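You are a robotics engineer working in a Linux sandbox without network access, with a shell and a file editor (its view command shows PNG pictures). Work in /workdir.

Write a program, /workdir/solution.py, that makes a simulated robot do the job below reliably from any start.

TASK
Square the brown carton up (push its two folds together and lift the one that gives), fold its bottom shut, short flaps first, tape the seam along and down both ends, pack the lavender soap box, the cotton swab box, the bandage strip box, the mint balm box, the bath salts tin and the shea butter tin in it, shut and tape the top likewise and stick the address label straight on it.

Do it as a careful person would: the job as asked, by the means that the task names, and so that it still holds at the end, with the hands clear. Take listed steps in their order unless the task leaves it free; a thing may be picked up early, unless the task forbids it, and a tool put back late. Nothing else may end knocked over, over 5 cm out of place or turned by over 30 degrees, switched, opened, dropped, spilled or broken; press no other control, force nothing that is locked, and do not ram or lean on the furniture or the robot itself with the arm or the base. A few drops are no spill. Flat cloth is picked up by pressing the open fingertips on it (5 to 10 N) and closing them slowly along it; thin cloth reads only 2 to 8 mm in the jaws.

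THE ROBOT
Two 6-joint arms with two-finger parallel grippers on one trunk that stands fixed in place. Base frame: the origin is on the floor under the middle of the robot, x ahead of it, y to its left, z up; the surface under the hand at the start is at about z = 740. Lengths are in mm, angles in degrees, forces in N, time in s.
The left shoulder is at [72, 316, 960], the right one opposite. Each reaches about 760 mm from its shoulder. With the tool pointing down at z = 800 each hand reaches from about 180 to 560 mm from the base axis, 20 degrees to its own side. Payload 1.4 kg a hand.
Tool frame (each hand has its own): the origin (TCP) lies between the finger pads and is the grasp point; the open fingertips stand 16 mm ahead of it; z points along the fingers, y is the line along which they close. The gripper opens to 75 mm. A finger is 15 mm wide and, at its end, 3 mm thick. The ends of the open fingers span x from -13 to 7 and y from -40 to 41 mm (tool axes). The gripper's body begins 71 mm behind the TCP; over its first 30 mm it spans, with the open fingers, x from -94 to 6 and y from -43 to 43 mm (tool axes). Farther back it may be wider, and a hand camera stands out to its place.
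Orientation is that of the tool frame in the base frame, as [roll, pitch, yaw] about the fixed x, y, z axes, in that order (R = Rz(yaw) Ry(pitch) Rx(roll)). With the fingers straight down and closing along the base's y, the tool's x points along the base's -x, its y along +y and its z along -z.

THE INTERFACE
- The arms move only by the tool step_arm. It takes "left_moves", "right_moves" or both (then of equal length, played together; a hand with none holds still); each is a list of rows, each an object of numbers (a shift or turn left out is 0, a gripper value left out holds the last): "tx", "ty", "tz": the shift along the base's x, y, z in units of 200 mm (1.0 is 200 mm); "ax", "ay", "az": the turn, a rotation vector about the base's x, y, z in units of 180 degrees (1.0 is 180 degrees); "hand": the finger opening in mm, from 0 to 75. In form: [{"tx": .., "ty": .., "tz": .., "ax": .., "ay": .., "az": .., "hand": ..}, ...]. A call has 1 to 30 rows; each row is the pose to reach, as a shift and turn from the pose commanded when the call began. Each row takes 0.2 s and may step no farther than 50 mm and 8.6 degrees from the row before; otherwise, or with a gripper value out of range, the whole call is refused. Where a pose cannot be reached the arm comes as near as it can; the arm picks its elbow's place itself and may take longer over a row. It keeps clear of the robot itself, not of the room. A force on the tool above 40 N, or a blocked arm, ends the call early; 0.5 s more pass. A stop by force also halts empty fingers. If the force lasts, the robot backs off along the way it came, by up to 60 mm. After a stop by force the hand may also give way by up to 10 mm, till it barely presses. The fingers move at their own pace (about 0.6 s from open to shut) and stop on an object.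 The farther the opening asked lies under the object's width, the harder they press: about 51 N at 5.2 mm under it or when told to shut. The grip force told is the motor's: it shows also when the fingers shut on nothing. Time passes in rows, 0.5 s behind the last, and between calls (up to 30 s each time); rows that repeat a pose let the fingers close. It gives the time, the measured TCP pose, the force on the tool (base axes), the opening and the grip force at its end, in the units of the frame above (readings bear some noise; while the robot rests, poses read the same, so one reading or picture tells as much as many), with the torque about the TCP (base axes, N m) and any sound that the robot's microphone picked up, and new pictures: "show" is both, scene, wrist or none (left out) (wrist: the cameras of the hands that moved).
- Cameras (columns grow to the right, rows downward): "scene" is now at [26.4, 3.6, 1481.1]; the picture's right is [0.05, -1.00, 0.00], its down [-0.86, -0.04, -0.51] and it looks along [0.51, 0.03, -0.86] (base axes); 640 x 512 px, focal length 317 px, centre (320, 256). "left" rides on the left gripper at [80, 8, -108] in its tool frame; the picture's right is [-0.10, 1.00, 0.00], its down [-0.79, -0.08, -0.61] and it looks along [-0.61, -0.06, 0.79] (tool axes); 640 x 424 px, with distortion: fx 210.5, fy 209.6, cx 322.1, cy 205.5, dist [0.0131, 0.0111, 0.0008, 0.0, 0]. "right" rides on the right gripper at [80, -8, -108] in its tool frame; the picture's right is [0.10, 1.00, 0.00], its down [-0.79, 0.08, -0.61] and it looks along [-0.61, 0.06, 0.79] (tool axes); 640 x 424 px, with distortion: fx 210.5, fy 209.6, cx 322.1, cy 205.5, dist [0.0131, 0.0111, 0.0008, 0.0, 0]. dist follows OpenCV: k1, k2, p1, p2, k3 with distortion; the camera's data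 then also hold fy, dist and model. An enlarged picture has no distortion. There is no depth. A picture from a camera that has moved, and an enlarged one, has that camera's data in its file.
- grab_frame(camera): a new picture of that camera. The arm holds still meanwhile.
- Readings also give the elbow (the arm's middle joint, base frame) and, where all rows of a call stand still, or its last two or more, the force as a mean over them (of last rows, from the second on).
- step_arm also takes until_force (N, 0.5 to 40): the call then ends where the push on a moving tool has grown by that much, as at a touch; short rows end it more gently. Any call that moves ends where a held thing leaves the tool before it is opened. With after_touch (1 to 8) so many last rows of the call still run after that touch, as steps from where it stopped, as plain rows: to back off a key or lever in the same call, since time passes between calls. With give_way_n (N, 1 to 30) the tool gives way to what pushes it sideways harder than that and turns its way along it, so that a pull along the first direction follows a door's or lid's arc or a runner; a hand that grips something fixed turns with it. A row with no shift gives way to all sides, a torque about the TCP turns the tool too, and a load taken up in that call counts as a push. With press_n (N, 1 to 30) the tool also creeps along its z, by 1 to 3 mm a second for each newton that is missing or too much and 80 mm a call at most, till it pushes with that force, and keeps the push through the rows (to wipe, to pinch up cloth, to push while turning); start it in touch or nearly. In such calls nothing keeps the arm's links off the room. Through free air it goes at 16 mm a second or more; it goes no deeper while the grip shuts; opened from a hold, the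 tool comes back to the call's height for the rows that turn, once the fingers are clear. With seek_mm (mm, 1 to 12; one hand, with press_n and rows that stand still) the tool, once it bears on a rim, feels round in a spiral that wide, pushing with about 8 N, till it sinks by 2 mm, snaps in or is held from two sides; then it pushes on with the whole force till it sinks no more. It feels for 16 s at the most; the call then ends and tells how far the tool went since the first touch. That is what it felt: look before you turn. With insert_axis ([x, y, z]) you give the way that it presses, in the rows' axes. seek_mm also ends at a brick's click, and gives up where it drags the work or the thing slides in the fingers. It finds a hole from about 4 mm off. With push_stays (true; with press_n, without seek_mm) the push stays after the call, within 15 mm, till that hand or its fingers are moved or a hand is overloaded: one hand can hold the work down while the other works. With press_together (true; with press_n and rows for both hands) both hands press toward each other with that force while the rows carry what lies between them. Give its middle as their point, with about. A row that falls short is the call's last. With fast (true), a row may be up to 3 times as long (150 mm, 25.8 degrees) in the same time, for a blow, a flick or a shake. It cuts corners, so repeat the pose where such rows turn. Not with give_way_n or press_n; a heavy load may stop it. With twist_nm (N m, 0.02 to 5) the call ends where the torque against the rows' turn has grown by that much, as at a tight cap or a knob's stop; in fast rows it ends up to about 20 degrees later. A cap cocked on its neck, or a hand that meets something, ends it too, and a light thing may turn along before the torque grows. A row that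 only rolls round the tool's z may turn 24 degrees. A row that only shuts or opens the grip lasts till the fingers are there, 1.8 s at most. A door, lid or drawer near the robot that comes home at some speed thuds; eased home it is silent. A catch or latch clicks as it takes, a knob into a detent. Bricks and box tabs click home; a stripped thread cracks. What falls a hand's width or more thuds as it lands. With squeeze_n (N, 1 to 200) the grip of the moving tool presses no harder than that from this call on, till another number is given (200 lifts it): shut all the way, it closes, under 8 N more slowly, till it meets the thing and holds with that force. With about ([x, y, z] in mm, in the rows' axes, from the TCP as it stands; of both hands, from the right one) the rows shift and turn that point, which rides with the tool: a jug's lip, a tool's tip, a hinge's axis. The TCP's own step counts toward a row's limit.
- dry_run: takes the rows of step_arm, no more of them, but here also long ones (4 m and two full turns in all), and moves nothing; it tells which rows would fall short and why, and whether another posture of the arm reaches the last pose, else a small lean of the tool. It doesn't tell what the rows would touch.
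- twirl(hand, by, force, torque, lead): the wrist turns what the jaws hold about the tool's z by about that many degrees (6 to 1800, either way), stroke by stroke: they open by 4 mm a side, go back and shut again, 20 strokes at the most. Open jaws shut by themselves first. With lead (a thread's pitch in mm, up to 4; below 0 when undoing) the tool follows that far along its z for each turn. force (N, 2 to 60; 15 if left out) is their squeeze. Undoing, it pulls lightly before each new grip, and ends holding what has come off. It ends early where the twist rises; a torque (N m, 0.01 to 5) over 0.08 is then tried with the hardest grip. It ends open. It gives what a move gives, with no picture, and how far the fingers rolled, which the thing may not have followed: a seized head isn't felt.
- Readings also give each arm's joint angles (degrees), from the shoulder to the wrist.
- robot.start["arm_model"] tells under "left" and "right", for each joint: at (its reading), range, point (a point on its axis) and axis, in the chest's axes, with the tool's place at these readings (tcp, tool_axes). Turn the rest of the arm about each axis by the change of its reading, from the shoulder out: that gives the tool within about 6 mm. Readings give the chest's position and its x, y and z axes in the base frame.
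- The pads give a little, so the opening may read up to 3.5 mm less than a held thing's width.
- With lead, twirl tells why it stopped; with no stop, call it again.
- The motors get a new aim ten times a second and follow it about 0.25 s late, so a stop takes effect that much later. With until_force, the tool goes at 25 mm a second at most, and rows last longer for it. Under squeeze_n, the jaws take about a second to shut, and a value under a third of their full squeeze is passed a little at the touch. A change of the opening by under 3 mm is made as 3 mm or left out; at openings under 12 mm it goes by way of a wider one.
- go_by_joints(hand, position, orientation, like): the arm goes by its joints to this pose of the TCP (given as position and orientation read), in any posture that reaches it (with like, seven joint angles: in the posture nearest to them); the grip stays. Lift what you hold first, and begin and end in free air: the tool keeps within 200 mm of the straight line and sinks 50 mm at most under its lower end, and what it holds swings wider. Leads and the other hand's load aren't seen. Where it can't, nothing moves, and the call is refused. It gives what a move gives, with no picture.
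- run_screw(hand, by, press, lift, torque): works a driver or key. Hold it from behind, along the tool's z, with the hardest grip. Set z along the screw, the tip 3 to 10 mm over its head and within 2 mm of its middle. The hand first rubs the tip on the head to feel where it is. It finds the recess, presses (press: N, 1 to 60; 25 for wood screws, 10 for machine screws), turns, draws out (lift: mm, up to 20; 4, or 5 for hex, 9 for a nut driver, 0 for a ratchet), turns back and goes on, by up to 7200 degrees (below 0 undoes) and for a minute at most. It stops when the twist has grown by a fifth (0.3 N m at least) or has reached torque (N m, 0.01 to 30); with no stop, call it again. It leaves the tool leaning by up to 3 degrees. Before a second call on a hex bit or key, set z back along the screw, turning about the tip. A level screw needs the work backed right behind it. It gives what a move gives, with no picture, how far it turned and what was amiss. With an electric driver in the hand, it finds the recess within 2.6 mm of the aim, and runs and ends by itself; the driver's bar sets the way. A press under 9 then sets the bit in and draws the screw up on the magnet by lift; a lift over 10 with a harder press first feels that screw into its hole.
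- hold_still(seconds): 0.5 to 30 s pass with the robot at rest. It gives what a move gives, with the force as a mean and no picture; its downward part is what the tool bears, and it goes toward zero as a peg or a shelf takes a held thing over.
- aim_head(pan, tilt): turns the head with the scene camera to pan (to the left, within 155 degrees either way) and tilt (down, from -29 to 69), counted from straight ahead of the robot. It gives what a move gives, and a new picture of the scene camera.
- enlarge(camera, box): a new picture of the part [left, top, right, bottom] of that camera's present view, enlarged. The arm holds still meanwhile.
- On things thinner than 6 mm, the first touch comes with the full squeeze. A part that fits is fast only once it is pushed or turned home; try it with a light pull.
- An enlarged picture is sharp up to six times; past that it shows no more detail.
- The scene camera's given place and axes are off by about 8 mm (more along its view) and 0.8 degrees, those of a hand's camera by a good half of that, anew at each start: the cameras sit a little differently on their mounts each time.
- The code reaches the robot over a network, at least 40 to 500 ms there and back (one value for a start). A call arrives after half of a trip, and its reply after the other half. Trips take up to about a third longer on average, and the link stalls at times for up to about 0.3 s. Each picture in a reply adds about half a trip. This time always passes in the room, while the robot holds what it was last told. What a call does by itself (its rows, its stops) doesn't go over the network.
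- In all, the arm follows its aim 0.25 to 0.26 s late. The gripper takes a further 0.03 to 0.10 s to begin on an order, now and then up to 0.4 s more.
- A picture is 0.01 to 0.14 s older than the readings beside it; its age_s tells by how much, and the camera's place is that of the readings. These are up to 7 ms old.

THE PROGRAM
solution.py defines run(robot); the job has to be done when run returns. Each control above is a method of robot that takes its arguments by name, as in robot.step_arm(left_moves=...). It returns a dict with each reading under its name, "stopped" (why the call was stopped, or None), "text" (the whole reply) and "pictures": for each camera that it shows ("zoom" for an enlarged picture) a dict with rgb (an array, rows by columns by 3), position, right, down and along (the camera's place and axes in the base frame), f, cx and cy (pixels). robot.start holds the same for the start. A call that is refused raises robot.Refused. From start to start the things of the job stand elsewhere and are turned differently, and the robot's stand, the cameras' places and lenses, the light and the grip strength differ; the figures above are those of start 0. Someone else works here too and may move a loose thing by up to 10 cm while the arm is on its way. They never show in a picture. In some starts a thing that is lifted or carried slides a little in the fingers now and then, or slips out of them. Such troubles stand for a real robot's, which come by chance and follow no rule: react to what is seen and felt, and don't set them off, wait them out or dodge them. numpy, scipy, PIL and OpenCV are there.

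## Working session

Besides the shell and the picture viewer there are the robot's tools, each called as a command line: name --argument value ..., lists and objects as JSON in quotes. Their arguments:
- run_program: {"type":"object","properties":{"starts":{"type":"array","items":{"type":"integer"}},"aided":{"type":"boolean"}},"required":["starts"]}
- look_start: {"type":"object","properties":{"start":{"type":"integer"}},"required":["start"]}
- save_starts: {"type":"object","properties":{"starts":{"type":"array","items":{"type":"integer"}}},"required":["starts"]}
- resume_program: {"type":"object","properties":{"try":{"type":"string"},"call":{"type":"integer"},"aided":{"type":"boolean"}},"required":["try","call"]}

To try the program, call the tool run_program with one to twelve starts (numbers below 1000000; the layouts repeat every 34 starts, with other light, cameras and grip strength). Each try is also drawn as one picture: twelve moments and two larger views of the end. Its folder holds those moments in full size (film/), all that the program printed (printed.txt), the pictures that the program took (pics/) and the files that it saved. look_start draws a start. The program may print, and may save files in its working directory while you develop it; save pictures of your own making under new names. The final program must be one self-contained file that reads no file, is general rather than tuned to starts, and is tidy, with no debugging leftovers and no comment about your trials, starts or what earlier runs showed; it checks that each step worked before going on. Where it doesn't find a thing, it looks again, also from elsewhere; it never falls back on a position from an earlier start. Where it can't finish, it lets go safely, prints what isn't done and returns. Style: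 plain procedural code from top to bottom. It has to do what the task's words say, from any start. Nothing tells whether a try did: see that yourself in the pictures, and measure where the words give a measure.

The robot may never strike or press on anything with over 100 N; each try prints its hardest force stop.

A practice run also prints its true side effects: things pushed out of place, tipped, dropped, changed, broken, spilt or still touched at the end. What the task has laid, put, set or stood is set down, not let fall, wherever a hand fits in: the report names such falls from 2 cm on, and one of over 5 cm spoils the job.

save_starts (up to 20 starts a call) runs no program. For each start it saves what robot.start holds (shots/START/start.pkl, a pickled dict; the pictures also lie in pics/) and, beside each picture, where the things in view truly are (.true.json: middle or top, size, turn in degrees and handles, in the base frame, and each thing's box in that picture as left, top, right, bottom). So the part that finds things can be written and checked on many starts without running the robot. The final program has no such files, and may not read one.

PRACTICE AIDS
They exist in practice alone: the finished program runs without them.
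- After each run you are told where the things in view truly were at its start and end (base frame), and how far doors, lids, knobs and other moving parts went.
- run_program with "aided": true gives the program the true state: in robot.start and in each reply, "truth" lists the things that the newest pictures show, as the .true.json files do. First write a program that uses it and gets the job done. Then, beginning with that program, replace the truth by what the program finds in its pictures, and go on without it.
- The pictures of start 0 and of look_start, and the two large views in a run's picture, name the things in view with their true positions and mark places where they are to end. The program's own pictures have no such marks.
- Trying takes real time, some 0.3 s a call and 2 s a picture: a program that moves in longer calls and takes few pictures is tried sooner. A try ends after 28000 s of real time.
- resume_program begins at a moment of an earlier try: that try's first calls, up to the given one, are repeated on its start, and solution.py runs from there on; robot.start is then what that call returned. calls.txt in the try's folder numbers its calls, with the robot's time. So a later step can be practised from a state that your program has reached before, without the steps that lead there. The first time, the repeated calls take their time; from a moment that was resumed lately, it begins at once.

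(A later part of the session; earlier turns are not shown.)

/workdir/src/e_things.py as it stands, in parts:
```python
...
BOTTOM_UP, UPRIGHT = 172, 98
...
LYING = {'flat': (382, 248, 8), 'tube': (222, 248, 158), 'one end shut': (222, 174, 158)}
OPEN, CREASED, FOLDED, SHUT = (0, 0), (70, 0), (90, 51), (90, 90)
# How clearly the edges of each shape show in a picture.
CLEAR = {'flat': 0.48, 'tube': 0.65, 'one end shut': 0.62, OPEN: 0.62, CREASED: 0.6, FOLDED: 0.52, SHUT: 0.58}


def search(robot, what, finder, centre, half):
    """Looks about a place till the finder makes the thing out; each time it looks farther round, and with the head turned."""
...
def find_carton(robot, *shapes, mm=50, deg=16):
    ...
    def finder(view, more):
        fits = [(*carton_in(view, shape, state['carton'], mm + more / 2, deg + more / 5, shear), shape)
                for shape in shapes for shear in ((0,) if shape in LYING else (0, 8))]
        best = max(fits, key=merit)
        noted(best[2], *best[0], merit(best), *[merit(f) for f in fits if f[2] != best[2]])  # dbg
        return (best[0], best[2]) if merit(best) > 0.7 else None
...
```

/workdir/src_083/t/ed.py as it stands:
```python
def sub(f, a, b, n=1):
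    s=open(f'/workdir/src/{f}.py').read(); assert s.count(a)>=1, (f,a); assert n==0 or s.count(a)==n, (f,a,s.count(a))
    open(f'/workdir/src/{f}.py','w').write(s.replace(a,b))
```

```bash
cd /workdir/src; cat b_motion.py; cat c_vision.py; cat y_dbg.py
```

```text
# ---------------------------------------------------------------- moving

def motor_angles(hand):
    now = state['now']
    R = Rotation.from_euler('xyz', now[hand + '_orientation'], degrees=True).as_matrix()
    return solve_arm(hand, (vec(*now[hand + '_position']), R), AS_READ)[0]


def pose(hand):
    """Where the TCP truly is."""
    return chain(hand, motor_angles(hand))[4:]


def aim(hand):
    """Where the TCP was last told to be."""
    return chain(hand, state['aim'][hand])[4:]


def tip(hand):
    p, R = pose(hand)
    return p + R @ FINGERTIP


def gap(hand):
    return float(state['now'][hand + '_finger_gap'])


def begin(robot):
    state.update(now=robot.start, errors={hand: AS_READ for hand in SIDE}, camera_error=np.zeros(6), heard='', doubted=(Z, 0))
    state['aim'] = {hand: motor_angles(hand) for hand in SIDE}


def wait(robot, seconds):
    state['now'] = robot.hold_still(seconds=seconds)


def play(robot, rows, grips=None, **options):
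    """Sends true poses, a list for each hand, in calls of 30 rows at most."""
    angles = {hand: [solve_arm(hand, target)[0] for target in poses] for hand, poses in rows.items()}
    for first in range(0, len(next(iter(rows.values()))), 30):
        moves = {}
        for hand in rows:
            p0, R0 = chain(hand, state['aim'][hand], AS_READ)[4:]
            moves[hand + '_moves'] = []
            for q in angles[hand][first:first + 30]:
                p, R = chain(hand, q, AS_READ)[4:]
                row = dict(zip(('tx', 'ty', 'tz', 'ax', 'ay', 'az'), np.r_[(p - p0) / 200, rotvec(R @ R0.T) / 180].tolist()))
                if grips and hand in grips:
                    row['hand'] = float(np.clip(grips[hand], 0, 75))
                moves[hand + '_moves'].append(row)
        now = state['now'] = robot.step_arm(**moves, **options)
        state['heard'] += str(now.get('heard', ''))
        cut_short = now['stopped'] or next((key for key in now if 'out of reach' in key), None)
        for hand in rows:
            state['aim'][hand] = motor_angles(hand) if cut_short else angles[hand][first:first + 30][-1]
        called(now, cut_short)  # dbg
        if now['stopped']:
            raise Mishap(now['stopped'])
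        if cut_short:
            return


def round_by_wrist(hand, a, b):
    """Eight poses from a to b. A wide turn goes the way that the wrist's joints allow."""
    qa, qb = solve_arm(hand, a)[0], solve_arm(hand, b)[0]
    if norm(rotvec(b[1] @ a[1].T)) < 50 and abs(qa[5] - qb[5]) < 90:
        return [between(a, b, t) for t in np.arange(1, 9) / 8]
    return [(a[0] + (b[0] - a[0]) * t, chain(hand, qa + (qb - qa) * t)[5]) for t in np.arange(1, 8) / 8] + [b]


def steps(a, b, mm, deg):
    return max(norm(b[0] - a[0]) / mm, norm(rotvec(b[1] @ a[1].T)) / deg, 1e-3)


def move(robot, left=None, right=None, mm=35.0, deg=7.0, rest=0, grips=None, **options):
    """Moves one hand or both through a pose or a list of poses, by mm and deg a row; two lists are played in step."""
    ways = {hand: [aim(hand)] + [eased(hand, target) for target in (way if isinstance(way, list) else [way])]
            for hand, way in (('left', left), ('right', right)) if way is not None}
    count = max(len(way) for way in ways.values())
    for hand, way in ways.items():
        way += way[-1:] * (count - len(way))
        ways[hand] = way[:1] + [target for a, b in zip(way, way[1:]) for target in round_by_wrist(hand, a, b)]
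    legs = 8 * (count - 1)
    length = np.cumsum([0] + [max(steps(way[i], way[i + 1], mm, deg) for way in ways.values()) for i in range(legs)])
    rows = {hand: [aim(hand)] for hand in ways}
    for u in np.interp(np.linspace(0, length[-1], int(np.ceil(length[-1])) + 1)[1:], length, np.arange(legs + 1)):
        i = min(int(u), legs - 1)
        ends = {hand: (rows[hand][-1], eased(hand, between(way[i], way[i + 1], u - i), 1.0)) for hand, way in ways.items()}
        parts = int(np.ceil(max(steps(a, b, 47, 8.1) for a, b in ends.values())))
        for hand, (a, b) in ends.items():
            rows[hand] += [between(a, b, (k + 1) / parts) for k in range(parts)]
    play(robot, {hand: poses[1:] + poses[-1:] * rest for hand, poses in rows.items()}, grips, **options)


def move_both(robot, pose_of, way, **options):
    """Moves both hands through the poses that pose_of(hand, *w) gives for each w of the way."""
    move(robot, **{hand: [pose_of(hand, *w) for w in way] for hand in SIDE}, **options)


def grip(robot, hand, opening, **options):
    play(robot, {hand: [aim(hand)] * 2}, {hand: opening}, **options)


def pinch_flap(robot, squeeze):
    grip(robot, 'left', 0, squeeze_n=squeeze)
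    if not 1 < gap('left') < 9:
        raise Mishap('the fingers have missed the flap')


def lag(hand, most=45.0):
    """The shift and turn by which the command leads the hand."""
    (p, R), (pa, Ra) = pose(hand), aim(hand)
    k = most / max(most, norm(pa - p))
    return k * (pa - p), k * rotvec(Ra @ R.T)


def shifted(target, bias):
    return target[0] + bias[0], from_rotvec(bias[1]) @ target[1]


def lead(robot, most=45.0, left=None, right=None, **options):
    """Moves like move(), the command leading by as much as the hand has lagged so far."""
    ways = {hand: [shifted(eased(hand, target), lag(hand, most)) for target in (way if isinstance(way, list) else [way])]
            for hand, way in (('left', left), ('right', right)) if way is not None}
    move(robot, **ways, **options)


def bear_down(robot, hand, place, R, force):
    """Presses the fingertips on a level face; gives their place as felt."""
    for _ in range(2):
        move(robot, **{hand: pushing(hand, place, R, -force * Z)}, mm=7, rest=1)
        place = level(place, tip(hand)[2])
    return place


def park(robot, *hands):
    """Takes the hands up and out of the head camera's way."""
    move(robot, **{hand: [up(aim(hand), max(0, 1020 - aim(hand)[0][2])), PARK[hand]] for hand in hands or SIDE}, mm=45, deg=8)


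# ---------------------------------------------------------------- seeing

def corrected(picture, error):
    """A picture of the head camera with its place (eye) and axes (right, down, along) put right."""
    axes = from_rotvec(error[3:]) @ np.column_stack([picture[k] for k in ('right', 'down', 'along')])
    return {**picture, 'eye': picture['position'] + error[:3], 'axes': axes}


def project(view, points):
    d = (points - view['eye']) @ view['axes']
    return d[..., :2] / d[..., 2:] * view['f'] + [view['cx'] - 0.5, view['cy'] - 0.5]


def sighted(view, pixel, z):
    """The point at height z that a pixel shows."""
    ray = view['axes'] @ vec(pixel[0] + 0.5 - view['cx'], pixel[1] + 0.5 - view['cy'], view['f'])
    return view['eye'] + ray * (z - view['eye'][2]) / ray[2]


def px_per_mm(view, point):
    return view['f'] / ((point - view['eye']) @ view['axes'][:, 2])


def look_wide(robot, pan=0, tilt=56):
    state['now'] = robot.aim_head(pan=pan, tilt=tilt)
    state['wide'] = state['now']['pictures']['scene']
    return corrected(state['wide'], state['camera_error'])


def look(robot, point, half):
    """An enlarged picture that reaches half mm to either side of a point."""
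    wide = corrected(state['wide'], state['camera_error'])
    size = min(half * px_per_mm(wide, point), 319) * vec(1, 0.8)
    middle = np.clip(project(wide, point), size, vec(640, 512) - size)
    reply = robot.enlarge(camera='scene', box=[int(a) for a in (*(middle - size), *(middle + size))])
    looked(reply)  # dbg
    return corrected(reply['pictures']['zoom'], state['camera_error'])


def hand_view(robot, hand, target=None):
    """A picture of a hand's camera, its place and axes being those that it has with the TCP at a target, or where it is."""
    view = corrected(robot.grab_frame(camera=hand)['pictures'][hand], np.zeros(6))
    (p, R), (true_p, true_R) = chain(hand, motor_angles(hand), AS_READ)[4:], target or pose(hand)
    return {**view, 'eye': true_p + true_R @ R.T @ (view['eye'] - p), 'axes': true_R @ R.T @ view['axes']}


def colours(view, points):
    """The colours that a picture shows at an array (rows, columns, 3) of points."""
    return cv2.remap(view['rgb'], project(view, points).astype('f4'), None, cv2.INTER_LINEAR)


def hsv(rgb):
    """Hue in degrees, saturation and brightness from 0 to 1."""
    return cv2.cvtColor(rgb.astype('f4') / 255, cv2.COLOR_RGB2HSV).transpose(2, 0, 1)


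def patch(centre, yaw, length, width, step=2.0):
    """A level grid of points about a centre."""
    u, v = frame(yaw)
    a, b = (np.arange(-size / 2, size / 2 + 0.01, step) for size in (length, width))
    return centre + a[:, None, None] * u + b[None, :, None] * v


def ring(*corners):
    return list(zip(corners, corners[1:] + corners[:1]))


def rectangle(length, width, z, along=0.0, across=0.0):
    return ring(*[(along + a * length / 2, across + b * width / 2, z) for a, b in ((-1, -1), (1, -1), (1, 1), (-1, 1))])


def circle(radius, z, along=0.0, across=0.0):
    return ring(*[(along + 1.02 * radius * cs(a)[0], across + 1.02 * radius * cs(a)[1], z) for a in range(0, 360, 30)])


def edge_scores(view, image, pieces, places, yaw, reach):
    """For each place of a thing, how clearly the picture shows its edges there, from 0 to 1."""
    points = pieces @ rot(Z, yaw).T
    ends = project(view, points[:, [0, -1]] + places.mean(0))
    across = (ends[:, 1] - ends[:, 0])[:, ::-1] * vec(1, -1)
    across *= reach / np.linalg.norm(across, axis=1, keepdims=True)
    pixels = project(view, places[:, None, None] + points)
    sides = [cv2.remap(image, (pixels + s * across[:, None]).reshape(len(places), -1, 2).astype('f4'), None,
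                       cv2.INTER_LINEAR, borderMode=cv2.BORDER_REPLICATE) for s in (-1, 1)]
    contrast = np.linalg.norm((sides[0] - sides[1]).reshape(*pixels.shape[:3], 3).mean(2), axis=2)
    return (contrast / (contrast + 0.15)).mean(1)


def fit_edges(view, edges, place, yaw, mm, deg):
    """Slides a thing's edges by up to mm (one figure, or one for x and y each) and turns them by up to deg about a guess,
    till they lie on those in the picture. Gives place, yaw and score."""
    pieces = []
    for a, b in np.array(edges, float):
        n = int(np.ceil(norm(b - a) / 45))
        pieces += list(np.linspace(a, b, 6 * n + 2)[1:-1].reshape(n, 6, 3))
    pieces, place, mm = np.array(pieces), level(place, 0), mm * np.ones(2)
    per_mm, scale = np.degrees(1 / np.linalg.norm(pieces[..., :2], axis=2).max()), px_per_mm(view, place + pieces.mean((0, 1)))
    picture, best = np.log(view['rgb'].astype('f4') + 12), [(0, place, yaw)]
    for step, keep in ((4, 5), (1.4, 2), (0.5, 1)):
        blur = max(0.8, 0.45 * step * scale)
        image, found = cv2.GaussianBlur(picture, (0, 0), blur), []
        grid = np.stack(np.meshgrid(*[step * np.arange(-n, n + 1) for n in np.ceil(mm / step - 0.2)], 0), -1).reshape(-1, 3)
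        for _, p, a in best:
            for turn in np.linspace(-deg, deg, 2 * int(deg / step / per_mm + 0.9) + 1):
                scores = edge_scores(view, image, pieces, p + grid, a + turn, 1.5 * blur)
                found += [(float(scores[i]), p + grid[i], a + turn) for i in np.argsort(-scores)[:12]]
        best = []
        for f in sorted(found, key=lambda f: -f[0]):
            if len(best) < keep and all(norm(f[1] - b[1]) + abs(f[2] - b[2]) / per_mm > 2.5 * step for b in best):
                best.append(f)
        mm, deg = step * (mm > 0), step * per_mm * (deg > 0)
    return best[0][1], best[0][2], best[0][0]


# ---------------------------------------------------------------- debug harness (not in the final build)
import base64, pickle, time
np.set_printoptions(suppress=True, linewidth=200)
DBG = {'calls': 0, 'truth': {}, 'log': {}, 'first': 0, 'last': 999}


class Counting:
    def __init__(self, robot):
        self.robot, self.start, self.Refused = robot, robot.start, robot.Refused

    def __getattr__(self, name):
        def call(**k):
            DBG['calls'] += 1
            reply = getattr(self.robot, name)(**k)
            t = reply.get('truth')
            if t and reply.get('pictures'):
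                DBG['truth'] = {x['name'].replace('brown carton ', ''): x for x in (t['things'] if isinstance(t, dict) else t)}
                DBG['log'][DBG['calls']] = DBG['truth']
            return reply
        return call


def fmt(a):
    if isinstance(a, (np.ndarray, list, tuple)):
        try:
            return '[' + ' '.join(f'{x:.1f}'.rstrip('0').rstrip('.') for x in np.ravel(np.array(a, float))) + ']'
        except Exception:
            return str(a)
    if isinstance(a, dict):
        return f"{fmt(a['centre'])} y{a['yaw']} t{a['tilt']}"
    return f'{a:.2f}' if isinstance(a, (float, np.floating)) else str(a)


DBG['out'] = open('log.txt', 'w')


def say(*a):
    print(f"#{DBG['calls']}", *[fmt(x) for x in a], file=DBG['out'], flush=True)


def called(now, stopped):
    if stopped or now.get('heard'):
        say('  !!', str(stopped)[:150] if stopped else '', now.get('heard') or '')


def looked(reply):
    pass


def true_middle(shape):
    c = DBG['truth'].get('brown carton')
    if not c:
        return None
    p, yaw = vec(*c['centre']), c['yaw']
    v = frame(yaw)[1]
    if shape == 'flat':
        return p + 77 * frame(yaw)[0], yaw
    if shape == 'tube':
        return p, yaw
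    if shape == 'one end shut':
        return p - 37 * v, yaw
    return p + (75 if p[2] > 840 else -75) * v, yaw


def noted(name, p, yaw, *scores):
    t = true_middle(name) if name in LYING or isinstance(name, tuple) else (vec(*DBG['truth'][name]['centre']), DBG['truth'][name]['yaw']) if name in DBG['truth'] else None
    if p is None:
        say('  saw no', name, '' if t is None else t[0])
    else:
        say('  saw', str(name), p[:2], f'{yaw:.1f}', 'score', *scores, *([] if t is None else ['err', (p - t[0])[:2], f'{wrapped(yaw - t[1], 180):.1f}']))


def creases():
    c = DBG['truth'].get('brown carton')
    s = '' if c is None else f"c{fmt(c['centre'])} y{c['yaw']} t{c['tilt']} "
    return s + ' '.join(''.join(w[0] for w in k.split()) + f"={v['now']:.0f}" for k, v in DBG['truth'].items()
                        if 'now' in v and ('wall' not in k or k == 'left wall'))


def hands(tag='', which=('left', 'right')):
    s = ''
    for h in which:
        (p, R), (pa, Ra) = pose(h), aim(h)
        s += f" | {h[0]} p{fmt(p.round(0))} e{fmt((p - pa).round(0))} a{fmt(rotvec(R @ Ra.T).round(0))} F{fmt(np.round(state['now'][h + '_wrist_force']))} g{gap(h):.0f}"
    say(tag, s)


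def see(tag, point=None, half=220):
    if DBG.get('quiet'):
        return
    look(DBG['robot'], state['carton'][0] + 120 * Z if point is None else point, half)
    say(tag, creases())


def harness(robot):
    DBG['robot'] = Counting(robot)
    return DBG['robot']


def skipped(i, name):
    robot = DBG['robot']
    if i == 0 and 'resume' in DBG:
        saved = pickle.loads(base64.b64decode(DBG['resume']))
        DBG['first'], DBG['calls'] = saved.pop('_stage'), saved.pop('_call')
        state.update(saved)
    pickle.dump(DBG['log'], open('truth.pkl', 'wb'))
    if i < DBG['first'] or i > DBG['last'] + 1:
        return True
    if i > DBG['first']:
        wait(robot, 0.5)
        saved = {k: v for k, v in state.items() if k != 'now'}
        saved['wide'] = {k: v for k, v in state['wide'].items() if k != 'rgb'}
        pickle.dump({**saved, '_stage': i, '_call': DBG['calls']}, open(f'ck{i}.pkl', 'wb'))
    say(f"== stage {i} {name} t={state['now']['t']:.0f}")
    return i > DBG['last']


def finished():
    look_wide(DBG['robot'])
    say('END', creases()); say('END', DBG['truth'].get('address label'), DBG['truth'].get('red tape gun'))
    DBG['out'].close()
    if DBG.get('blind'):
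        DBG['robot'].aim_head(pan=120, tilt=-25)
    pickle.dump(DBG['log'], open('truth.pkl', 'wb'))


def inside():
    t = true_middle((98, OPEN))
    if t:
        say('  in:', *[f"{n[:4]}{fmt(((x['centre'] - level(t[0], FLOOR)) @ rot(Z, t[1])).round(0))}{wrapped(x['yaw'] - t[1], 180):.0f}/{x['tilt']}"
                       for n, x in DBG['truth'].items() if n in ITEMS and norm((x['centre'] - t[0])[:2]) < 130])


def dropping(robot, phase, way=None):
    """practice: DBG['drop'] = {item prefix: t}; t<0 drop after first lift; 0..1 on the way to the carton; >1 inside"""
    t = DBG.get('drop', {}).get(state['item'][:4])
    if t is None or phase != (0 if t < 0 else 1 if t <= 1 else 2):
        return
    del DBG['drop'][state['item'][:4]]
    if t > 1:
        move(robot, left=way[:int(t) + 1], mm=20, deg=5)
    elif t >= 0:
        move(robot, left=between(aim('left'), way[0], t), mm=25, deg=6)
    grip(robot, 'left', 75); wait(robot, 1); grip(robot, 'left', 0, squeeze_n=12)
    raise Mishap('practice drop')
```

```bash
cd /workdir/src; cat a_kin.py; cat i_turn.py; cat t/s.sh; cat t/sh1.py; cat t/mkcset.py; cat t/lib.py
```

```text
"""Squares up a flat carton, shuts and tapes its bottom, packs six toiletries, shuts and tapes its top and labels it."""
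from itertools import permutations, product

import cv2
import numpy as np
from scipy.optimize import least_squares
from scipy.spatial.transform import Rotation

TABLE = 740.0
X, Y, Z = np.eye(3)
SIDE = {'left': 1.0, 'right': -1.0}
state = {}


class Trouble(Exception):
    """A step that has not worked and cannot be put right."""


class Mishap(Trouble):
    """Something has slipped, moved or got in the way, and the step may be tried again."""


# ---------------------------------------------------------------- geometry

def vec(*a):
    return np.array(a, float)


def norm(v):
    return float(np.linalg.norm(v))


def unit(v):
    return v / norm(v)


def cs(deg):
    return np.cos(np.radians(deg)), np.sin(np.radians(deg))


def wrapped(deg, period=360):
    return (deg + period / 2) % period - period / 2


def bearing(v):
    return np.degrees(np.arctan2(v[1], v[0]))


def level(p, z):
    return vec(p[0], p[1], z)


def from_rotvec(deg):
    return cv2.Rodrigues(np.radians(deg))[0]


def rotvec(R):
    return np.degrees(Rotation.from_matrix(R).as_rotvec())


def rot(axis, deg):
    return from_rotvec(unit(axis) * deg)


def frame(yaw):
    """The long axis (u, to the right) and the short axis (v, away) of a thing that is turned by yaw."""
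    c, s = cs(yaw)
    return vec(c, s, 0), vec(-s, c, 0)


def spot(box, along=0.0, across=0.0, height=0.0):
    """A point given in the axes of a box, which is a place and a yaw."""
    u, v = frame(box[1])
    return box[0] + along * u + across * v + height * Z


def partway(a, b, t):
    return a[0] + (b[0] - a[0]) * t, a[1] + (b[1] - a[1]) * t


def close_to(a, b, mm, deg):
    return norm((a[0] - b[0])[:2]) < mm and abs(wrapped(a[1] - b[1], 180)) < deg


def tool_axes(z, x):
    """The tool's orientation with the fingers along z and the camera's side toward x."""
    z = unit(z)
    x = unit(x - z * (x @ z))
    return np.column_stack([x, np.cross(z, x), z])


def slant(lean, yaw):
    """Fingers that lean from straight down toward the bearing yaw, the camera behind them."""
    d = frame(yaw)[0]
    return tool_axes(cs(lean)[1] * d - cs(lean)[0] * Z, -cs(lean)[0] * d - cs(lean)[1] * Z)


def up(target, h):
    return target[0] + h * Z, target[1]


def between(a, b, t):
    return a[0] + (b[0] - a[0]) * t, from_rotvec(rotvec(b[1] @ a[1].T) * t) @ a[1]


# ---------------------------------------------------------------- the arms

LO, HI = vec(-148, -88, 2, -88, 2, -118), vec(173, 118, 175, 88, 178, 118)
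SHOULDER_OUT, UPPER, FORE, FORE_OFF, WRIST, HAND = 20.0, 264.0, 245.0, 60.0, 73.7, vec(43.5, 0, 166.5)
STIFFNESS = vec(200, 350, 225, 14, 12, 10)
FINGERTIP = vec(0, 0, 16)
DOWN = slant(0, 0)
PARK = {hand: (vec(200, 520 * s, 1020), DOWN) for hand, s in SIDE.items()}
# An arm's errors: six joint offsets, the shift and the turn of its base, and the sag of its wrist.
AS_READ = np.zeros(13)


def arm_base(hand, errors):
    """The readings are true for a hand that points down, so the base makes up for the offset of the wrist's pitch."""
    return vec(60 + 4.1 * errors[3], 300 * SIDE[hand], 960) + errors[6:9], from_rotvec(errors[9:12])


def chain(hand, q, errors=None):
    """Shoulder, elbow, the two wrist joints, TCP and tool axes for six motor angles."""
    errors = state['errors'][hand] if errors is None else errors
    s, (base, R) = SIDE[hand], arm_base(hand, errors)
    q = q + errors[:6]
    R = R @ rot(Z, -s * q[0])
    shoulder = base + R @ vec(SHOULDER_OUT, 0, 0)
    R = R @ rot(Y, q[1])
    elbow = shoulder + R @ vec(0, 0, UPPER)
    R = R @ rot(Y, q[2])
    wrist = elbow + R @ vec(-FORE_OFF, 0, FORE)
    R = R @ rot(Y, q[3] + errors[12] * cs(q[1:4].sum())[1])
    heel = wrist + R @ vec(0, 0, WRIST)
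    R = R @ rot(X, -s * (q[4] - 90)) @ rot(Z, -s * q[5])
    return shoulder, elbow, wrist, heel, heel + R @ HAND, R


def solve_arm(hand, target, errors=None):
    """The motor angles for a TCP pose, and the least distance to a joint limit in degrees (below 0: out of reach)."""
    errors = state['errors'][hand] if errors is None else errors
    s, (base, B) = SIDE[hand], arm_base(hand, errors)
    w = (target[0] - target[1] @ HAND - base) @ B
    A = rot(Z, -bearing(w)) @ B.T @ target[1]
    side = -np.degrees(np.arcsin(np.clip(A[1, 2], -1, 1)))
    pitch = wrapped(np.degrees(np.arctan2(A[0, 2], A[2, 2])) - 135) + 135
    roll = bearing(((rot(Y, pitch) @ rot(X, side)).T @ A)[:, 0])
    r, h = np.hypot(w[0], w[1]) - SHOULDER_OUT - WRIST * cs(pitch)[1], w[2] - WRIST * cs(pitch)[0]
    fore, reach = np.hypot(FORE, FORE_OFF), np.hypot(r, h)
    bend = np.arccos(np.clip((reach ** 2 - UPPER ** 2 - fore ** 2) / (2 * UPPER * fore), -1, 1))
    q2 = np.degrees(np.arctan2(r, h) - np.arctan2(fore * np.sin(bend), UPPER + fore * np.cos(bend)))
    q3 = np.degrees(bend + np.arctan2(FORE_OFF, FORE))
    q4 = pitch - errors[12] * cs(pitch)[1] - q2 - q3
    q = vec(-s * bearing(w), q2, q3, q4, 90 - s * side, -s * roll) - errors[:6]
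    return q, min(np.min(q - LO), np.min(HI - q), (UPPER + fore - 6 - reach) / 1.5)


def margin(hand, target):
    return solve_arm(hand, target)[1]


def eased(hand, target, spare=1.5):
    """The pose with the least change of the tool's roll and lean that the arm can reach."""
    (p, R), (q, room) = target, solve_arm(hand, target)
    if room >= spare:
        return target
    R = R @ rot(Z, SIDE[hand] * (q[5] - np.clip(q[5], LO[5] + spare + 1, HI[5] - spare - 1)))
    axis = np.cross(p - arm_base(hand, AS_READ)[0], Z)
    for lean in np.arange(0, 70, 0.5):
        for sign in (1, -1):
            if margin(hand, (p, rot(axis, sign * lean) @ R)) >= spare:
                return p, rot(axis, sign * lean) @ R
    return target


def braced(hand, target, loads):
    """The command that brings the soft arm onto the target under loads, given as (place, force on the tool)."""
    p, R = eased(hand, target)
    q = solve_arm(hand, (p, R))[0]
    moved = [chain(hand, q + 0.01 * e)[4:] for e in np.eye(6)]
    p, R = chain(hand, q)[4:]
    work = [sum(f @ (a + B @ R.T @ (place - p) - place) for place, f in loads) for a, B in moved]
    torque = np.array(work) / np.radians(0.01) / 1000
    return chain(hand, q - np.degrees(torque / STIFFNESS))[4:]


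def tip_pose(place, R, point=FINGERTIP):
    return place - R @ point, R


def pushing(hand, place, R, push):
    """The command with which the fingertips stay at a place and push with the given force."""
    return braced(hand, tip_pose(place, eased(hand, tip_pose(place, R))[1]), [(place, -push)])


# ---------------------------------------------------------------- turning the carton upright

def tip_over(robot):
    """Both hands squeeze the end walls and tip the carton away from the robot onto its side."""
    def between_hands(x):
        place = vec(x, np.interp(label[1], [-500, -400, -315], [-68, 15, 80]), TABLE)
        return place, bearing(place - 60 * X) - 90

    def squeeze(hand, t, off, lift=0, push=0):
        middle, yaw = partway(*ends, t)
        (u, v), inward = frame(yaw), SIDE[hand] * frame(yaw)[0]
        R = tool_axes(cs(77)[0] * rot(u, -20 - 90 * t) @ v + cs(77)[1] * inward, inward)
        place = middle + (np.dot(cs(90 * t), (134, 131)) + lift) * Z - (110 + off) * inward
        return pushing(hand, place - 6 * R[:, 0], R, push * inward)
    label = state['label'][0]
    bring_to(robot, between_hands(closing_place()[0][0]))
    box, goal = state['carton'], between_hands(min(435, label[0] - 12))
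    ends = (spot(box, 0, -52), box[1]), (spot(goal, 0, 47), goal[1])
    move_both(robot, squeeze, [(0, 40, 130), (0, 25)], grips={'left': 40, 'right': 40}, rest=1)
    move_both(robot, squeeze, [(0, 6), (0, 3, 0, 8)], mm=6, rest=2)
    hands('squeezed'); see('squeezed')  # dbg
    move_both(robot, squeeze, [(t, 3, 16, 8) for t in np.linspace(0, 1, 13)], mm=12, deg=4)
    move_both(robot, squeeze, [(1, 3, -3, 8)], mm=5, rest=2)
    state['carton'] = goal
    hands('down'); see('down')  # dbg
    move_both(robot, squeeze, [(1, 6, -3), (1, 14), (0.8, 22)], mm=8, deg=4)
    move_both(robot, squeeze, [(0.5, 35, 10), (0.2, 45, 60)])
    park(robot)


def packing_place():
    """Near the things to pack, and broadside to the left shoulder."""
    label = state['label'][0]
    place = vec(max(350, label[0] - 130), label[1] + 465, TABLE)
    return place, bearing(place - arm_base('left', AS_READ)[0]) - 90


def carry(robot, goal):
    """Slides the open carton along the table, a hand on each short flap."""
    def hold(hand, t, above):
        now = partway(box, goal, t)
        return spot(now, -110 * SIDE[hand], 0, UPRIGHT + FLAP - 4 + above), slant(22, now[1] + 90)
    for _ in range(3):
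        box = state['carton']
        if close_to(box, goal, 15, 5):
            return
        move_both(robot, hold, [(0, 80), (0, 40)], grips={'left': 50, 'right': 50})
        move_both(robot, hold, [(0, -18)], mm=12, rest=1)
        move_both(robot, hold, [(0, -18)], grips={'left': 0, 'right': 0}, squeeze_n=20, rest=7)
        move_both(robot, hold, [(t, -15) for t in np.linspace(0, 1, 6)], mm=10, deg=3, rest=2)
        hands('carried')  # dbg
        move_both(robot, hold, [(1, -18)], grips={'left': 40, 'right': 40}, rest=4)
        move_both(robot, hold, [(1, 70)], mm=20)
        park(robot)
        state['carton'] = goal
        find_carton(robot)
        say('goal', *goal)  # dbg
    if not close_to(state['carton'], goal, 30, 10):
        raise Trouble('the open carton does not slide')


for d in /workdir/runs/$1*; do echo "=== $d"; grep -E "MISHAP|STOPPED|span|!! s|tape \[|lifting|drawing|drawn|#[0-9]+ label \[" $d/log.txt | cut -c1-150; done
exec(open('/workdir/src/t/lib.py').read())
S=pickle.load(open('/tmp/cset.pkl','rb'))
from multiprocessing import Pool
def one(a):
    state['camera_error']=a['cam']; v=view_of(a['f']); shs=range(-16,33,4)
    f=[carton_in(v,a['shape'],(spot(a['true'],sh/2*(a['shape']!='tube')),a['true'][1]),6,2,sh) for sh in shs]; i=np.argmax([x[1] for x in f])
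    log=pickle.load(open(f"/workdir/runs/{a['n']}/truth.pkl",'rb'))
    w=[(k[:4],x['now']) for k,x in log[a['c']].items() if 'wall' in k and 'now' in x]
    return a['n'],f"{a['c']}:{a['shape'] if a['shape']=='tube' else a['shape'][1][0]} sh{shs[i]} {f[i][1]:.2f} {w[:1]}"
B=[a for a in S if a['shape'] in ('tube',(172,OPEN),(172,CREASED),(172,FOLDED)) and a['n'][:3] in ('086','087','092')]
R={}
with Pool(2) as P:
    for n,s in P.map(one,B): R.setdefault(n,[]).append(s)
for n in R: print(n,' | '.join(R[n][:4]))
exec(open('/workdir/src/t/lib.py').read())
import re
S=[]
for d in sorted(glob.glob('/workdir/runs/0[89]*')+glob.glob('/workdir/runs/1*')):
    n=os.path.basename(d)
    if int(n[:3])<83 or not os.path.exists(d+'/log.txt') or not os.path.exists(d+'/truth.pkl'): continue
    s=open(d+'/log.txt').read()
    try: z,log=load(n)
    except Exception as e: continue
    l=re.findall(r'saw address label .*err \[(.*?)\]',s)
    if not l: continue
    off=np.r_[np.array(l[0].split(),float),0]
    for m in re.finditer(r'#(\d+)   saw (flat|tube|one end shut|\(.*?\)\)) \[(.*?)\] (\S+) score (.*?) err \[(.*?)\] (\S+)',s):
        c=int(m.group(1)); shape=eval(m.group(2)) if m.group(2)[0]=='(' else m.group(2)
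        if n=='092_start126' and c>100: continue
        e=np.array(m.group(6).split(),float); p=np.array(m.group(3).split(),float)
        if c in z: S.append(dict(n=n,c=c,f=z[c],cam=state['camera_error'],shape=shape,true=(level(p-e+off[:2],TABLE),float(m.group(4))-float(m.group(7))),err=np.r_[e-off[:2],float(m.group(7))],scores=[float(x) for x in m.group(5).split()]))
pickle.dump(S,open('/tmp/cset.pkl','wb'))
for shape in {a['shape'] for a in S}:
    B=[a for a in S if a['shape']==shape]; E=np.array([a['err'] for a in B]); sc=np.array([a['scores'][0] for a in B])
    print(shape,len(B),'med',np.median(E,0).round(1),'sd',E.std(0).round(1),'score min/5%/med',sc.min(),np.percentile(sc,5).round(2),np.median(sc))
    for a in B:
        if norm(a['err'][:2])>8 or abs(a['err'][2])>2.5: print('    ',a['n'],a['c'],a['err'].round(1),a['scores'])
import glob, pickle, json, sys, time, os
for f in sorted(glob.glob('/workdir/src/[a-x]_*.py')): exec(open(f).read())
exec(open('/workdir/src/y_dbg.py').read())
from PIL import Image
def load(d, ck=None):
    """zooms of a run by call number; state from its last checkpoint"""
    d = (glob.glob(f'/workdir/runs/{d}') or glob.glob(f'/workdir/runs/{d}*'))[0]
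    cks = sorted(glob.glob(d + '/ck*.pkl'), key=lambda f: int(f.split('ck')[-1][:-4]))
    if cks: state.update(pickle.load(open(cks[-1] if ck is None else f'{d}/ck{ck}.pkl', 'rb')))
    else:
        s = open(d + '/solution.py').read(); state.update(pickle.loads(base64.b64decode(eval(s.split("DBG['resume'] = ")[1].split('\n')[0]))))
    calls = [int(l.split()[0]) for l in open(d + '/calls.txt') if 'enlarge' in l]
    fs = sorted(glob.glob(d + '/pics/*_zoom.png'), key=lambda f: int(os.path.basename(f).split('_')[0]))
    log = pickle.load(open(d + '/truth.pkl', 'rb'))
    return dict(zip(calls[::-1], fs[::-1])), log
def view_of(f):
    p = {k: np.array(v) if isinstance(v, list) else v for k, v in json.load(open(f[:-3] + 'json')).items()}
    return corrected({**p, 'rgb': np.array(Image.open(f).convert('RGB'))}, state['camera_error'])
def draw(im, view, edges, place, yaw, col=(0, 255, 0)):
    for e in edges: cv2.line(im, *[tuple(map(int, project(view, level(place, 0) + rot(Z, yaw) @ vec(*q)))) for q in e], col, 1)
def sheet(ims, cols=3, w=620):
    ims = [cv2.resize(m, (w, int(w * .8)), interpolation=cv2.INTER_AREA) for m in ims]
    ims += [ims[0] * 0] * (-len(ims) % cols)
    Image.fromarray(np.vstack([np.hstack(ims[i:i + cols]) for i in range(0, len(ims), cols)])).save('/workdir/pics/m.png')
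```

```bash
cd /workdir/runs; nproc; ls | tail -30; grep -h -A1 "^#[0-9]* 68 \|^#[0-9]* 135 " 09*/log.txt 08[6-9]*/log.txt | grep -v "^--" | cut -c1-230 | head -90
```

```text
2
086_start1
086_start16
086_start21
086_start26
086_start33
087_start1
087_start19
087_start21
087_start28
087_start5
087_start6
090_start106
090_start108
090_start110
090_start116
090_start117
090_start12
090_start121
090_start126
090_start133
090_start138
090_start139
090_start17
091_start106
092_start106
092_start108
092_start110
092_start121
092_start126
092_start139
#80 68  | l p[471 172 754] e[-0 9 1] a[2 0 -0] F[4 4 6] g0 | r p[452 -116 887] e[-1 -7 -1] a[-2 -0 0] F[2 -1 1] g0
#80   span 306.43 312
#83 135  | l p[463 60 755] e[2 7 -11] a[3 -1 1] F[-1 5 -6] g0 | r p[448 -106 855] e[-7 -11 11] a[-1 2 0] F[0 -11 21] g0
#88   saw tube [453.2 -63.9] -94.5 score 1.14 0.68 err [11.2 4.1] 0.5
#86 68  | l p[502 229 756] e[-0 9 4] a[2 -0 -0] F[2 3 8] g0 | r p[493 -55 888] e[1 -5 -0] a[-2 -0 0] F[2 -2 1] g0
#86   span 302.69 312
#89 135  | l p[497 118 754] e[2 9 -11] a[3 -1 1] F[-3 4 -6] g0 | r p[487 -45 857] e[-5 -9 13] a[-0 1 -0] F[1 -10 21] g0
#94   saw tube [486.7 -10.2] -92.5 score 1.02 0.65 err [1.7 4.8] -0.5
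#86 68  | l p[504 200 753] e[1 17 0] a[4 -1 -1] F[5 8 7] g0 | r p[483 -146 879] e[-8 -58 -9] a[-15 1 1] F[-3 -23 6] g0
#86   span 360.88 312
#107 68  | l p[483 194 753] e[-1 10 0] a[2 -0 -0] F[-4 4 5] g0 | r p[490 -94 886] e[-0 -7 -1] a[-2 -0 0] F[-6 -4 -1] g0
#107   span 306.84 312
#110 135  | l p[485 80 760] e[2 6 -5] a[2 -0 1] F[-1 5 -3] g0 | r p[485 -89 850] e[-6 -16 7] a[-3 1 0] F[4 -8 15] g0
#115   saw tube [487.2 -38.6] -88.9 score 1.15 0.74 err [5.2 -7.6] 0.1
#79 68  | l p[441 136 756] e[-2 8 2] a[2 1 -0] F[-1 5 7] g0 | r p[444 -153 886] e[-0 -7 -2] a[-2 -0 0] F[5 -2 0] g0
#79   span 305.27 312
#82 135  | l p[443 25 755] e[2 7 -10] a[3 -0 1] F[1 5 -5] g0 | r p[440 -142 854] e[-6 -11 9] a[-2 1 0] F[4 -10 19] g0
#87   saw tube [440.7 -97.6] -90.2 score 1.14 0.59 err [3.7 2.4] -0.2
#86 68  | l p[489 284 754] e[-1 10 2] a[3 0 -0] F[-2 5 6] g0 | r p[489 -3 887] e[-1 -6 -2] a[-2 -0 0] F[-5 -6 -1] g0
#86   span 304.73 312
#89 135  | l p[490 172 756] e[1 9 -10] a[3 -1 0] F[1 6 -6] g0 | r p[485 5 857] e[-5 -11 15] a[-1 1 0] F[-2 -12 18] g0
#94   saw tube [486.1 43.5] -90.6 score 1.10 0.65 err [1.1 3.5] 0.4
#79 68  | l p[442 141 754] e[-1 9 -0] a[2 -0 -0] F[5 5 6] g0 | r p[422 -148 885] e[-1 -6 -3] a[-2 -0 0] F[4 -3 0] g0
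#79   span 306.85 312
#82 135  | l p[434 29 753] e[2 8 -12] a[4 -0 1] F[1 5 -8] g0 | r p[418 -136 855] e[-8 -9 10] a[-1 2 0] F[-2 -12 23] g0
#87   saw tube [422.8 -96.4] -94.6 score 1.13 0.61 err [-2.2 4.6] 0.4
#86 68  | l p[493 209 755] e[1 17 2] a[4 -1 -1] F[-3 10 9] g0 | r p[456 -139 878] e[-14 -61 -10] a[-16 2 2] F[-5 -24 6] g0
#86   span 363.47 312
#107 68  | l p[465 206 755] e[-2 9 2] a[2 0 -0] F[4 5 8] g0 | r p[475 -82 886] e[-1 -7 -2] a[-2 -0 0] F[-5 -4 -0] g0
#107   span 305.55 312
#110 135  | l p[469 94 760] e[1 7 -5] a[2 -0 1] F[-4 7 -1] g0 | r p[470 -82 843] e[-5 -22 -0] a[-5 1 1] F[-6 -12 6] g0
#115   saw tube [471.5 -26.6] -88.2 score 1.10 0.73 err [-3.5 -4.6] -0.2
#79 68  | l p[489 205 754] e[-1 9 1] a[2 -0 -0] F[0 5 5] g0 | r p[491 -83 887] e[-0 -7 -1] a[-2 -0 0] F[-4 -4 0] g0
#79   span 306.06 312
#82 135  | l p[488 93 754] e[1 8 -11] a[4 -0 1] F[-1 5 -6] g0 | r p[486 -70 858] e[-6 -9 14] a[-1 1 0] F[3 -9 22] g0
#87   saw tube [486.6 -35.9] -91.0 score 1.14 0.78 err [4.6 4.1] -0.0
#79 68  | l p[443 183 754] e[-2 10 1] a[2 0 -0] F[2 5 7] g0 | r p[446 -106 886] e[-0 -7 -1] a[-2 -0 0] F[-4 -4 1] g0
#79   span 307.12 312
#82 135  | l p[443 72 753] e[1 9 -12] a[4 0 1] F[-1 6 -7] g0 | r p[441 -93 857] e[-6 -9 13] a[-1 1 0] F[-1 -12 22] g0
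#87   saw tube [441.2 -54.8] -89.5 score 1.11 0.64 err [-6.8 4.2] 0.5
#79 68  | l p[491 198 753] e[-0 10 -0] a[3 -0 -0] F[-5 5 5] g0 | r p[484 -90 887] e[-1 -7 -1] a[-2 -0 0] F[-1 -3 2] g0
#79   span 307.23 312
#82 135  | l p[488 85 754] e[2 8 -12] a[4 -0 1] F[-1 5 -6] g0 | r p[480 -78 857] e[-6 -9 13] a[-0 1 0] F[-2 -10 19] g0
#87   saw tube [480.9 -43] -91.6 score 1.10 0.67 err [3.9 3] 0.4
#79 68  | l p[492 240 755] e[0 10 2] a[3 -0 -1] F[5 7 10] g0 | r p[480 -48 887] e[-0 -7 -1] a[-2 -0 0] F[-6 -5 0] g0
#79   span 306.65 312
#82 135  | l p[485 126 758] e[1 7 -8] a[2 -0 0] F[0 5 -4] g0 | r p[475 -43 851] e[-6 -16 8] a[-3 1 0] F[-3 -12 14] g0
#87   saw tube [478.2 4.3] -92.8 score 1.07 0.66 err [2.2 -2.7] 0.2
#79 68  | l p[484 138 755] e[-1 11 2] a[2 -0 -0] F[0 8 8] g0 | r p[484 -208 879] e[-2 -64 -9] a[-17 -1 2] F[-2 -24 7] g0
#79   span 359.90 310
#100 68  | l p[489 137 755] e[-1 11 2] a[2 0 -1] F[2 8 9] g0 | r p[487 -210 879] e[-3 -64 -9] a[-16 -1 2] F[4 -24 8] g0
#100   span 360.46 310
#121 68  | l p[491 131 755] e[-1 8 2] a[2 0 -0] F[3 5 10] g0 | r p[489 -156 883] e[-1 -7 -4] a[-2 -0 0] F[-5 -3 0] g0
#121   span 303.28 310
#124 135  | l p[490 19 756] e[2 7 -9] a[3 0 1] F[-0 5 -4] g0 | r p[485 -146 852] e[-6 -12 9] a[-2 1 0] F[3 -9 16] g0
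#129   saw tube [486.2 -99] -90.5 score 1.19 0.63 err [-1.8 4] 0.5
#79 68  | l p[459 172 754] e[-0 10 0] a[3 -0 -1] F[-2 6 6] g0 | r p[441 -117 886] e[-1 -7 -2] a[-2 -0 0] F[-4 -4 1] g0
#79   span 307.80 310
#82 135  | l p[450 58 755] e[1 7 -10] a[4 -1 1] F[0 5 -6] g0 | r p[436 -108 856] e[-7 -12 11] a[-1 1 0] F[1 -12 20] g0
#87   saw tube [440.9 -66.5] -94.0 score 1.14 0.71 err [0.9 3.5] -0.0
#79 68  | l p[494 231 754] e[0 10 2] a[2 -0 -1] F[5 5 6] g0 | r p[479 -57 887] e[-0 -8 -1] a[-2 -0 -0] F[-5 -4 0] g0
#79   span 307.10 310
#82 135  | l p[487 118 754] e[1 8 -12] a[4 -0 1] F[-0 6 -6] g0 | r p[475 -45 857] e[-6 -9 14] a[-0 1 0] F[-2 -9 23] g0
#87   saw tube [474.8 -8.6] -93.1 score 1.01 0.64 err [-0.2 8.4] -0.1
#79 68  | l p[432 139 754] e[-2 8 0] a[2 0 -0] F[-1 6 6] g0 | r p[421 -149 886] e[-1 -6 -2] a[-2 0 0] F[-2 -2 1] g0
#79   span 306.28 310
#82 135  | l p[427 28 756] e[1 7 -9] a[3 -0 1] F[-0 6 -6] g0 | r p[415 -141 853] e[-7 -13 8] a[-2 1 0] F[-1 -11 18] g0
#87   saw tube [422.6 -91.4] -92.9 score 1.14 0.66 err [-1.4 3.6] 0.1
#79 68  | l p[465 207 754] e[-1 10 1] a[2 0 -0] F[-4 4 5] g0 | r p[480 -80 887] e[1 -6 -1] a[-2 -1 0] F[-5 -4 1] g0
#79   span 306.38 310
#82 135  | l p[469 94 760] e[1 7 -6] a[2 -0 1] F[-2 6 -3] g0 | r p[474 -77 850] e[-5 -17 6] a[-4 1 0] F[-4 -12 13] g0
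#87   saw tube [474.1 -27.1] -88.0 score 1.11 0.71 err [-0.9 -3.1] -0.0
#79 68  | l p[475 198 753] e[-0 10 -0] a[3 -0 -0] F[0 5 5] g0 | r p[479 -90 887] e[0 -7 -1] a[-2 -1 0] F[-6 -4 1] g0
#79   span 307.60 310
#82 135  | l p[475 86 755] e[1 8 -11] a[4 0 1] F[-1 4 -6] g0 | r p[474 -77 857] e[-5 -8 14] a[-1 1 0] F[-2 -10 18] g0
#87   saw tube [473.5 -40.8] -89.1 score 1.09 0.70 err [-2.5 3.2] 0.9
#77 68  | l p[496 216 754] e[1 9 1] a[2 -0 -0] F[-3 4 5] g0 | r p[486 -70 888] e[0 -7 0] a[-2 -0 0] F[1 -1 1] g0
#77   span 306.21 312
#80 135  | l p[490 105 755] e[1 8 -11] a[3 -0 1] F[-1 4 -6] g0 | r p[481 -57 857] e[-6 -8 13] a[-0 1 0] F[2 -8 21] g0
#85   saw tube [480.9 -15.9] -91.5 score 1.05 0.69 err [4.9 3.1] 0.5
#71 68  | l p[499 219 754] e[1 10 1] a[3 -1 -0] F[-1 5 6] g0 | r p[492 -69 887] e[-0 -8 -1] a[-2 -0 0] F[-6 -3 -1] g0
#71   span 307.25 312
#74 135  | l p[495 105 756] e[2 7 -10] a[3 -0 1] F[-0 4 -5] g0 | r p[488 -57 858] e[-5 -10 14] a[-0 1 0] F[-4 -10 18] g0
#79   saw tube [486.4 -17.9] -90.7 score 1.06 0.68 err [-2.6 2.1] 0.3
#77 68  | l p[481 242 754] e[-1 11 1] a[3 0 -1] F[-4 4 5] g0 | r p[496 -46 886] e[2 -6 -2] a[-2 -1 -0] F[6 -0 1] g0
#77   span 306.57 312
#80 135  | l p[485 129 756] e[1 8 -10] a[3 0 1] F[-1 4 -5] g0 | r p[489 -35 858] e[-5 -10 15] a[-1 1 0] F[-3 -11 17] g0
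#85   saw tube [486.2 2.7] -86.6 score 1.09 0.63 err [-0.8 3.7] 0.4
#88 68  | l p[487 289 754] e[-0 11 1] a[2 -0 -1] F[-5 4 5] g0 | r p[484 1 885] e[-0 -7 -3] a[-2 -0 0] F[-1 -3 0] g0
#88   span 306.02 312
```

```bash
cd /workdir/src; cat t/ed.py; python3 - <<'E'
exec(open('/workdir/src/t/ed.py').read())
sub('e_things.py', "for shape in shapes for shear in ((0,) if shape in LYING else (0, 8))]", "for shape in shapes for shear in SHEARS.get(shape, (0,) if shape in LYING else (0, 8))]")
sub('e_things.py', "FOLDED: 0.52, SHUT: 0.58}\n", "FOLDED: 0.52, SHUT: 0.58}\n# How far out of square, in mm, the springy tube may stand before its flaps brace it.\nSHEARS = {(BOTTOM_UP, OPEN): (0, 8, 16, 24, 32), (BOTTOM_UP, CREASED): (0, 8, 16, 24)}\n")
E
python3 mk.py last=4 from=092_start126:2
```

```text
def sub(f, a, b, n=1):
    s=open(f'/workdir/src/{f}.py').read(); assert s.count(a)>=1, (f,a); assert n==0 or s.count(a)==n, (f,a,s.count(a))
    open(f'/workdir/src/{f}.py','w').write(s.replace(a,b))
resume 092_start126 call 65Traceback (most recent call last):
  File "<stdin>", line 2, in <module>
  File "<string>", line 2, in sub
FileNotFoundError: [Errno 2] No such file or directory: '/workdir/src/e_things.py.py'
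```

```bash
cd /workdir/src; python3 - <<'E'
exec(open('/workdir/src/t/ed.py').read())
sub('e_things', "for shape in shapes for shear in ((0,) if shape in LYING else (0, 8))]", "for shape in shapes for shear in SHEARS.get(shape, (0,) if shape in LYING else (0, 8))]")
sub('e_things', "FOLDED: 0.52, SHUT: 0.58}\n", "FOLDED: 0.52, SHUT: 0.58}\n# How far out of square, in mm, the springy tube may stand before its flaps brace it.\nSHEARS = {(BOTTOM_UP, OPEN): (0, 8, 16, 24, 32), (BOTTOM_UP, CREASED): (0, 8, 16, 24)}\n")
E
python3 mk.py last=4 from=092_start126:2
```

```text
resume 092_start126 call 65
```

resume_program --try "092_start126" --call 65 --aided true

```text
start 126: the program ran to its end; ended at 408 s after 84 calls; force stops 0; side effects: none; picture: runs/093_start126/film.png
truly, at the start (base frame, mm): brown carton middle [379.0, 62.0, 742.0], turned -71.0 degrees; lavender soap box middle [456.0, 446.0, 763.0], turned 15.0 degrees; brown carton inside top [339.0, 48.0, 818.0], turned -71.0 degrees; cotton swab box middle [563.0, 473.0, 764.0], turned 15.0 degrees; bandage strip box middle [477.0, 363.0, 762.0], turned 15.0 degrees; mint balm box middle [584.0, 391.0, 766.0], turned 15.0 degrees; bath salts tin middle [498.0, 286.0, 773.0], turned 15.0 degrees; shea butter tin middle [604.0, 314.0, 766.0], turned 15.0 degrees; address label middle [462.0, -427.0, 824.0], turned -91.0 degrees; brown carton front bottom flap middle [298.0, 33.0, 742.0], turned to 0.0 degrees (shut 90.0, open 0.0); brown carton left bottom flap middle [290.0, 68.0, 748.0], turned to 0.0 degrees (shut 90.0, open 0.0); brown carton back bottom flap middle [347.0, -108.0, 751.0], turned to 0.0 degrees (shut 90.0, open 0.0); brown carton left wall middle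 [367.0, 95.0, 748.0], turned to 2.0 degrees (shut 90.0, open 0.0); brown carton back wall middle [429.0, -80.0, 751.0], turned to 178.0 degrees (shut 90.0, open 0.0); brown carton left top flap middle [445.0, 122.0, 748.0], turned to 0.0 degrees (shut 90.0, open 0.0); brown carton front top flap middle [461.0, 90.0, 742.0], turned to 0.0 degrees (shut 90.0, open 0.0)
truly, at the end (base frame, mm): brown carton middle [458.0, -108.0, 862.0], turned -17.0 degrees; lavender soap box middle [456.0, 446.0, 763.0], turned 15.0 degrees; brown carton inside top [481.0, -36.0, 905.0], turned -17.0 degrees; cotton swab box middle [563.0, 473.0, 764.0], turned 15.0 degrees; bandage strip box middle [477.0, 363.0, 762.0], turned 15.0 degrees; mint balm box middle [584.0, 391.0, 766.0], turned 15.0 degrees; bath salts tin middle [498.0, 286.0, 773.0], turned 15.0 degrees; shea butter tin middle [604.0, 314.0, 766.0], turned 15.0 degrees; address label middle [462.0, -427.0, 824.0], turned -91.0 degrees; label feeder middle [488.0, -427.0, 786.0], turned -91.0 degrees; packing work board middle [439.0, -363.0, 744.0], turned -91.0 degrees; red tape gun middle [439.0, -300.0, 778.0], turned -1.0 degrees
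truly, parts that move: brown carton front bottom flap turns from 90 (shut) to 0 (open) degrees: 0 at the start, -39.1 to 0.1 on the way, -20.4 at the end; brown carton left bottom flap turns from 90 (shut) to 0 (open) degrees: 0 at the start, 0 to 22.6 on the way, 7.6 at the end; brown carton back bottom flap turns from 90 (shut) to 0 (open) degrees: 0 at the start, -10.6 to 9.8 on the way, 0.4 at the end; brown carton left wall turns from 90 (shut) to 0 (open) degrees: 2 at the start, 2 to 135 on the way, 58.4 at the end; brown carton back wall turns from 90 (shut) to 0 (open) degrees: 178 at the start, 45 to 178 on the way, 121.6 at the end; brown carton left top flap turns from 90 (shut) to 0 (open) degrees: 0 at the start, -0.3 to 2.3 on the way, -0.3 at the end; brown carton front top flap turns from 90 (shut) to 0 (open) degrees: 0 at the start, 0 to 0.3 on the way, 0.3 at the end; brown carton back top flap turns from 90 (shut) to 0 (open) degrees: 0 at the start, 0 to 0.1 on the way, 0.1 at the end
Mishap: the carton tilts but does not open.
Mishap: the fingers have missed the flap.
```

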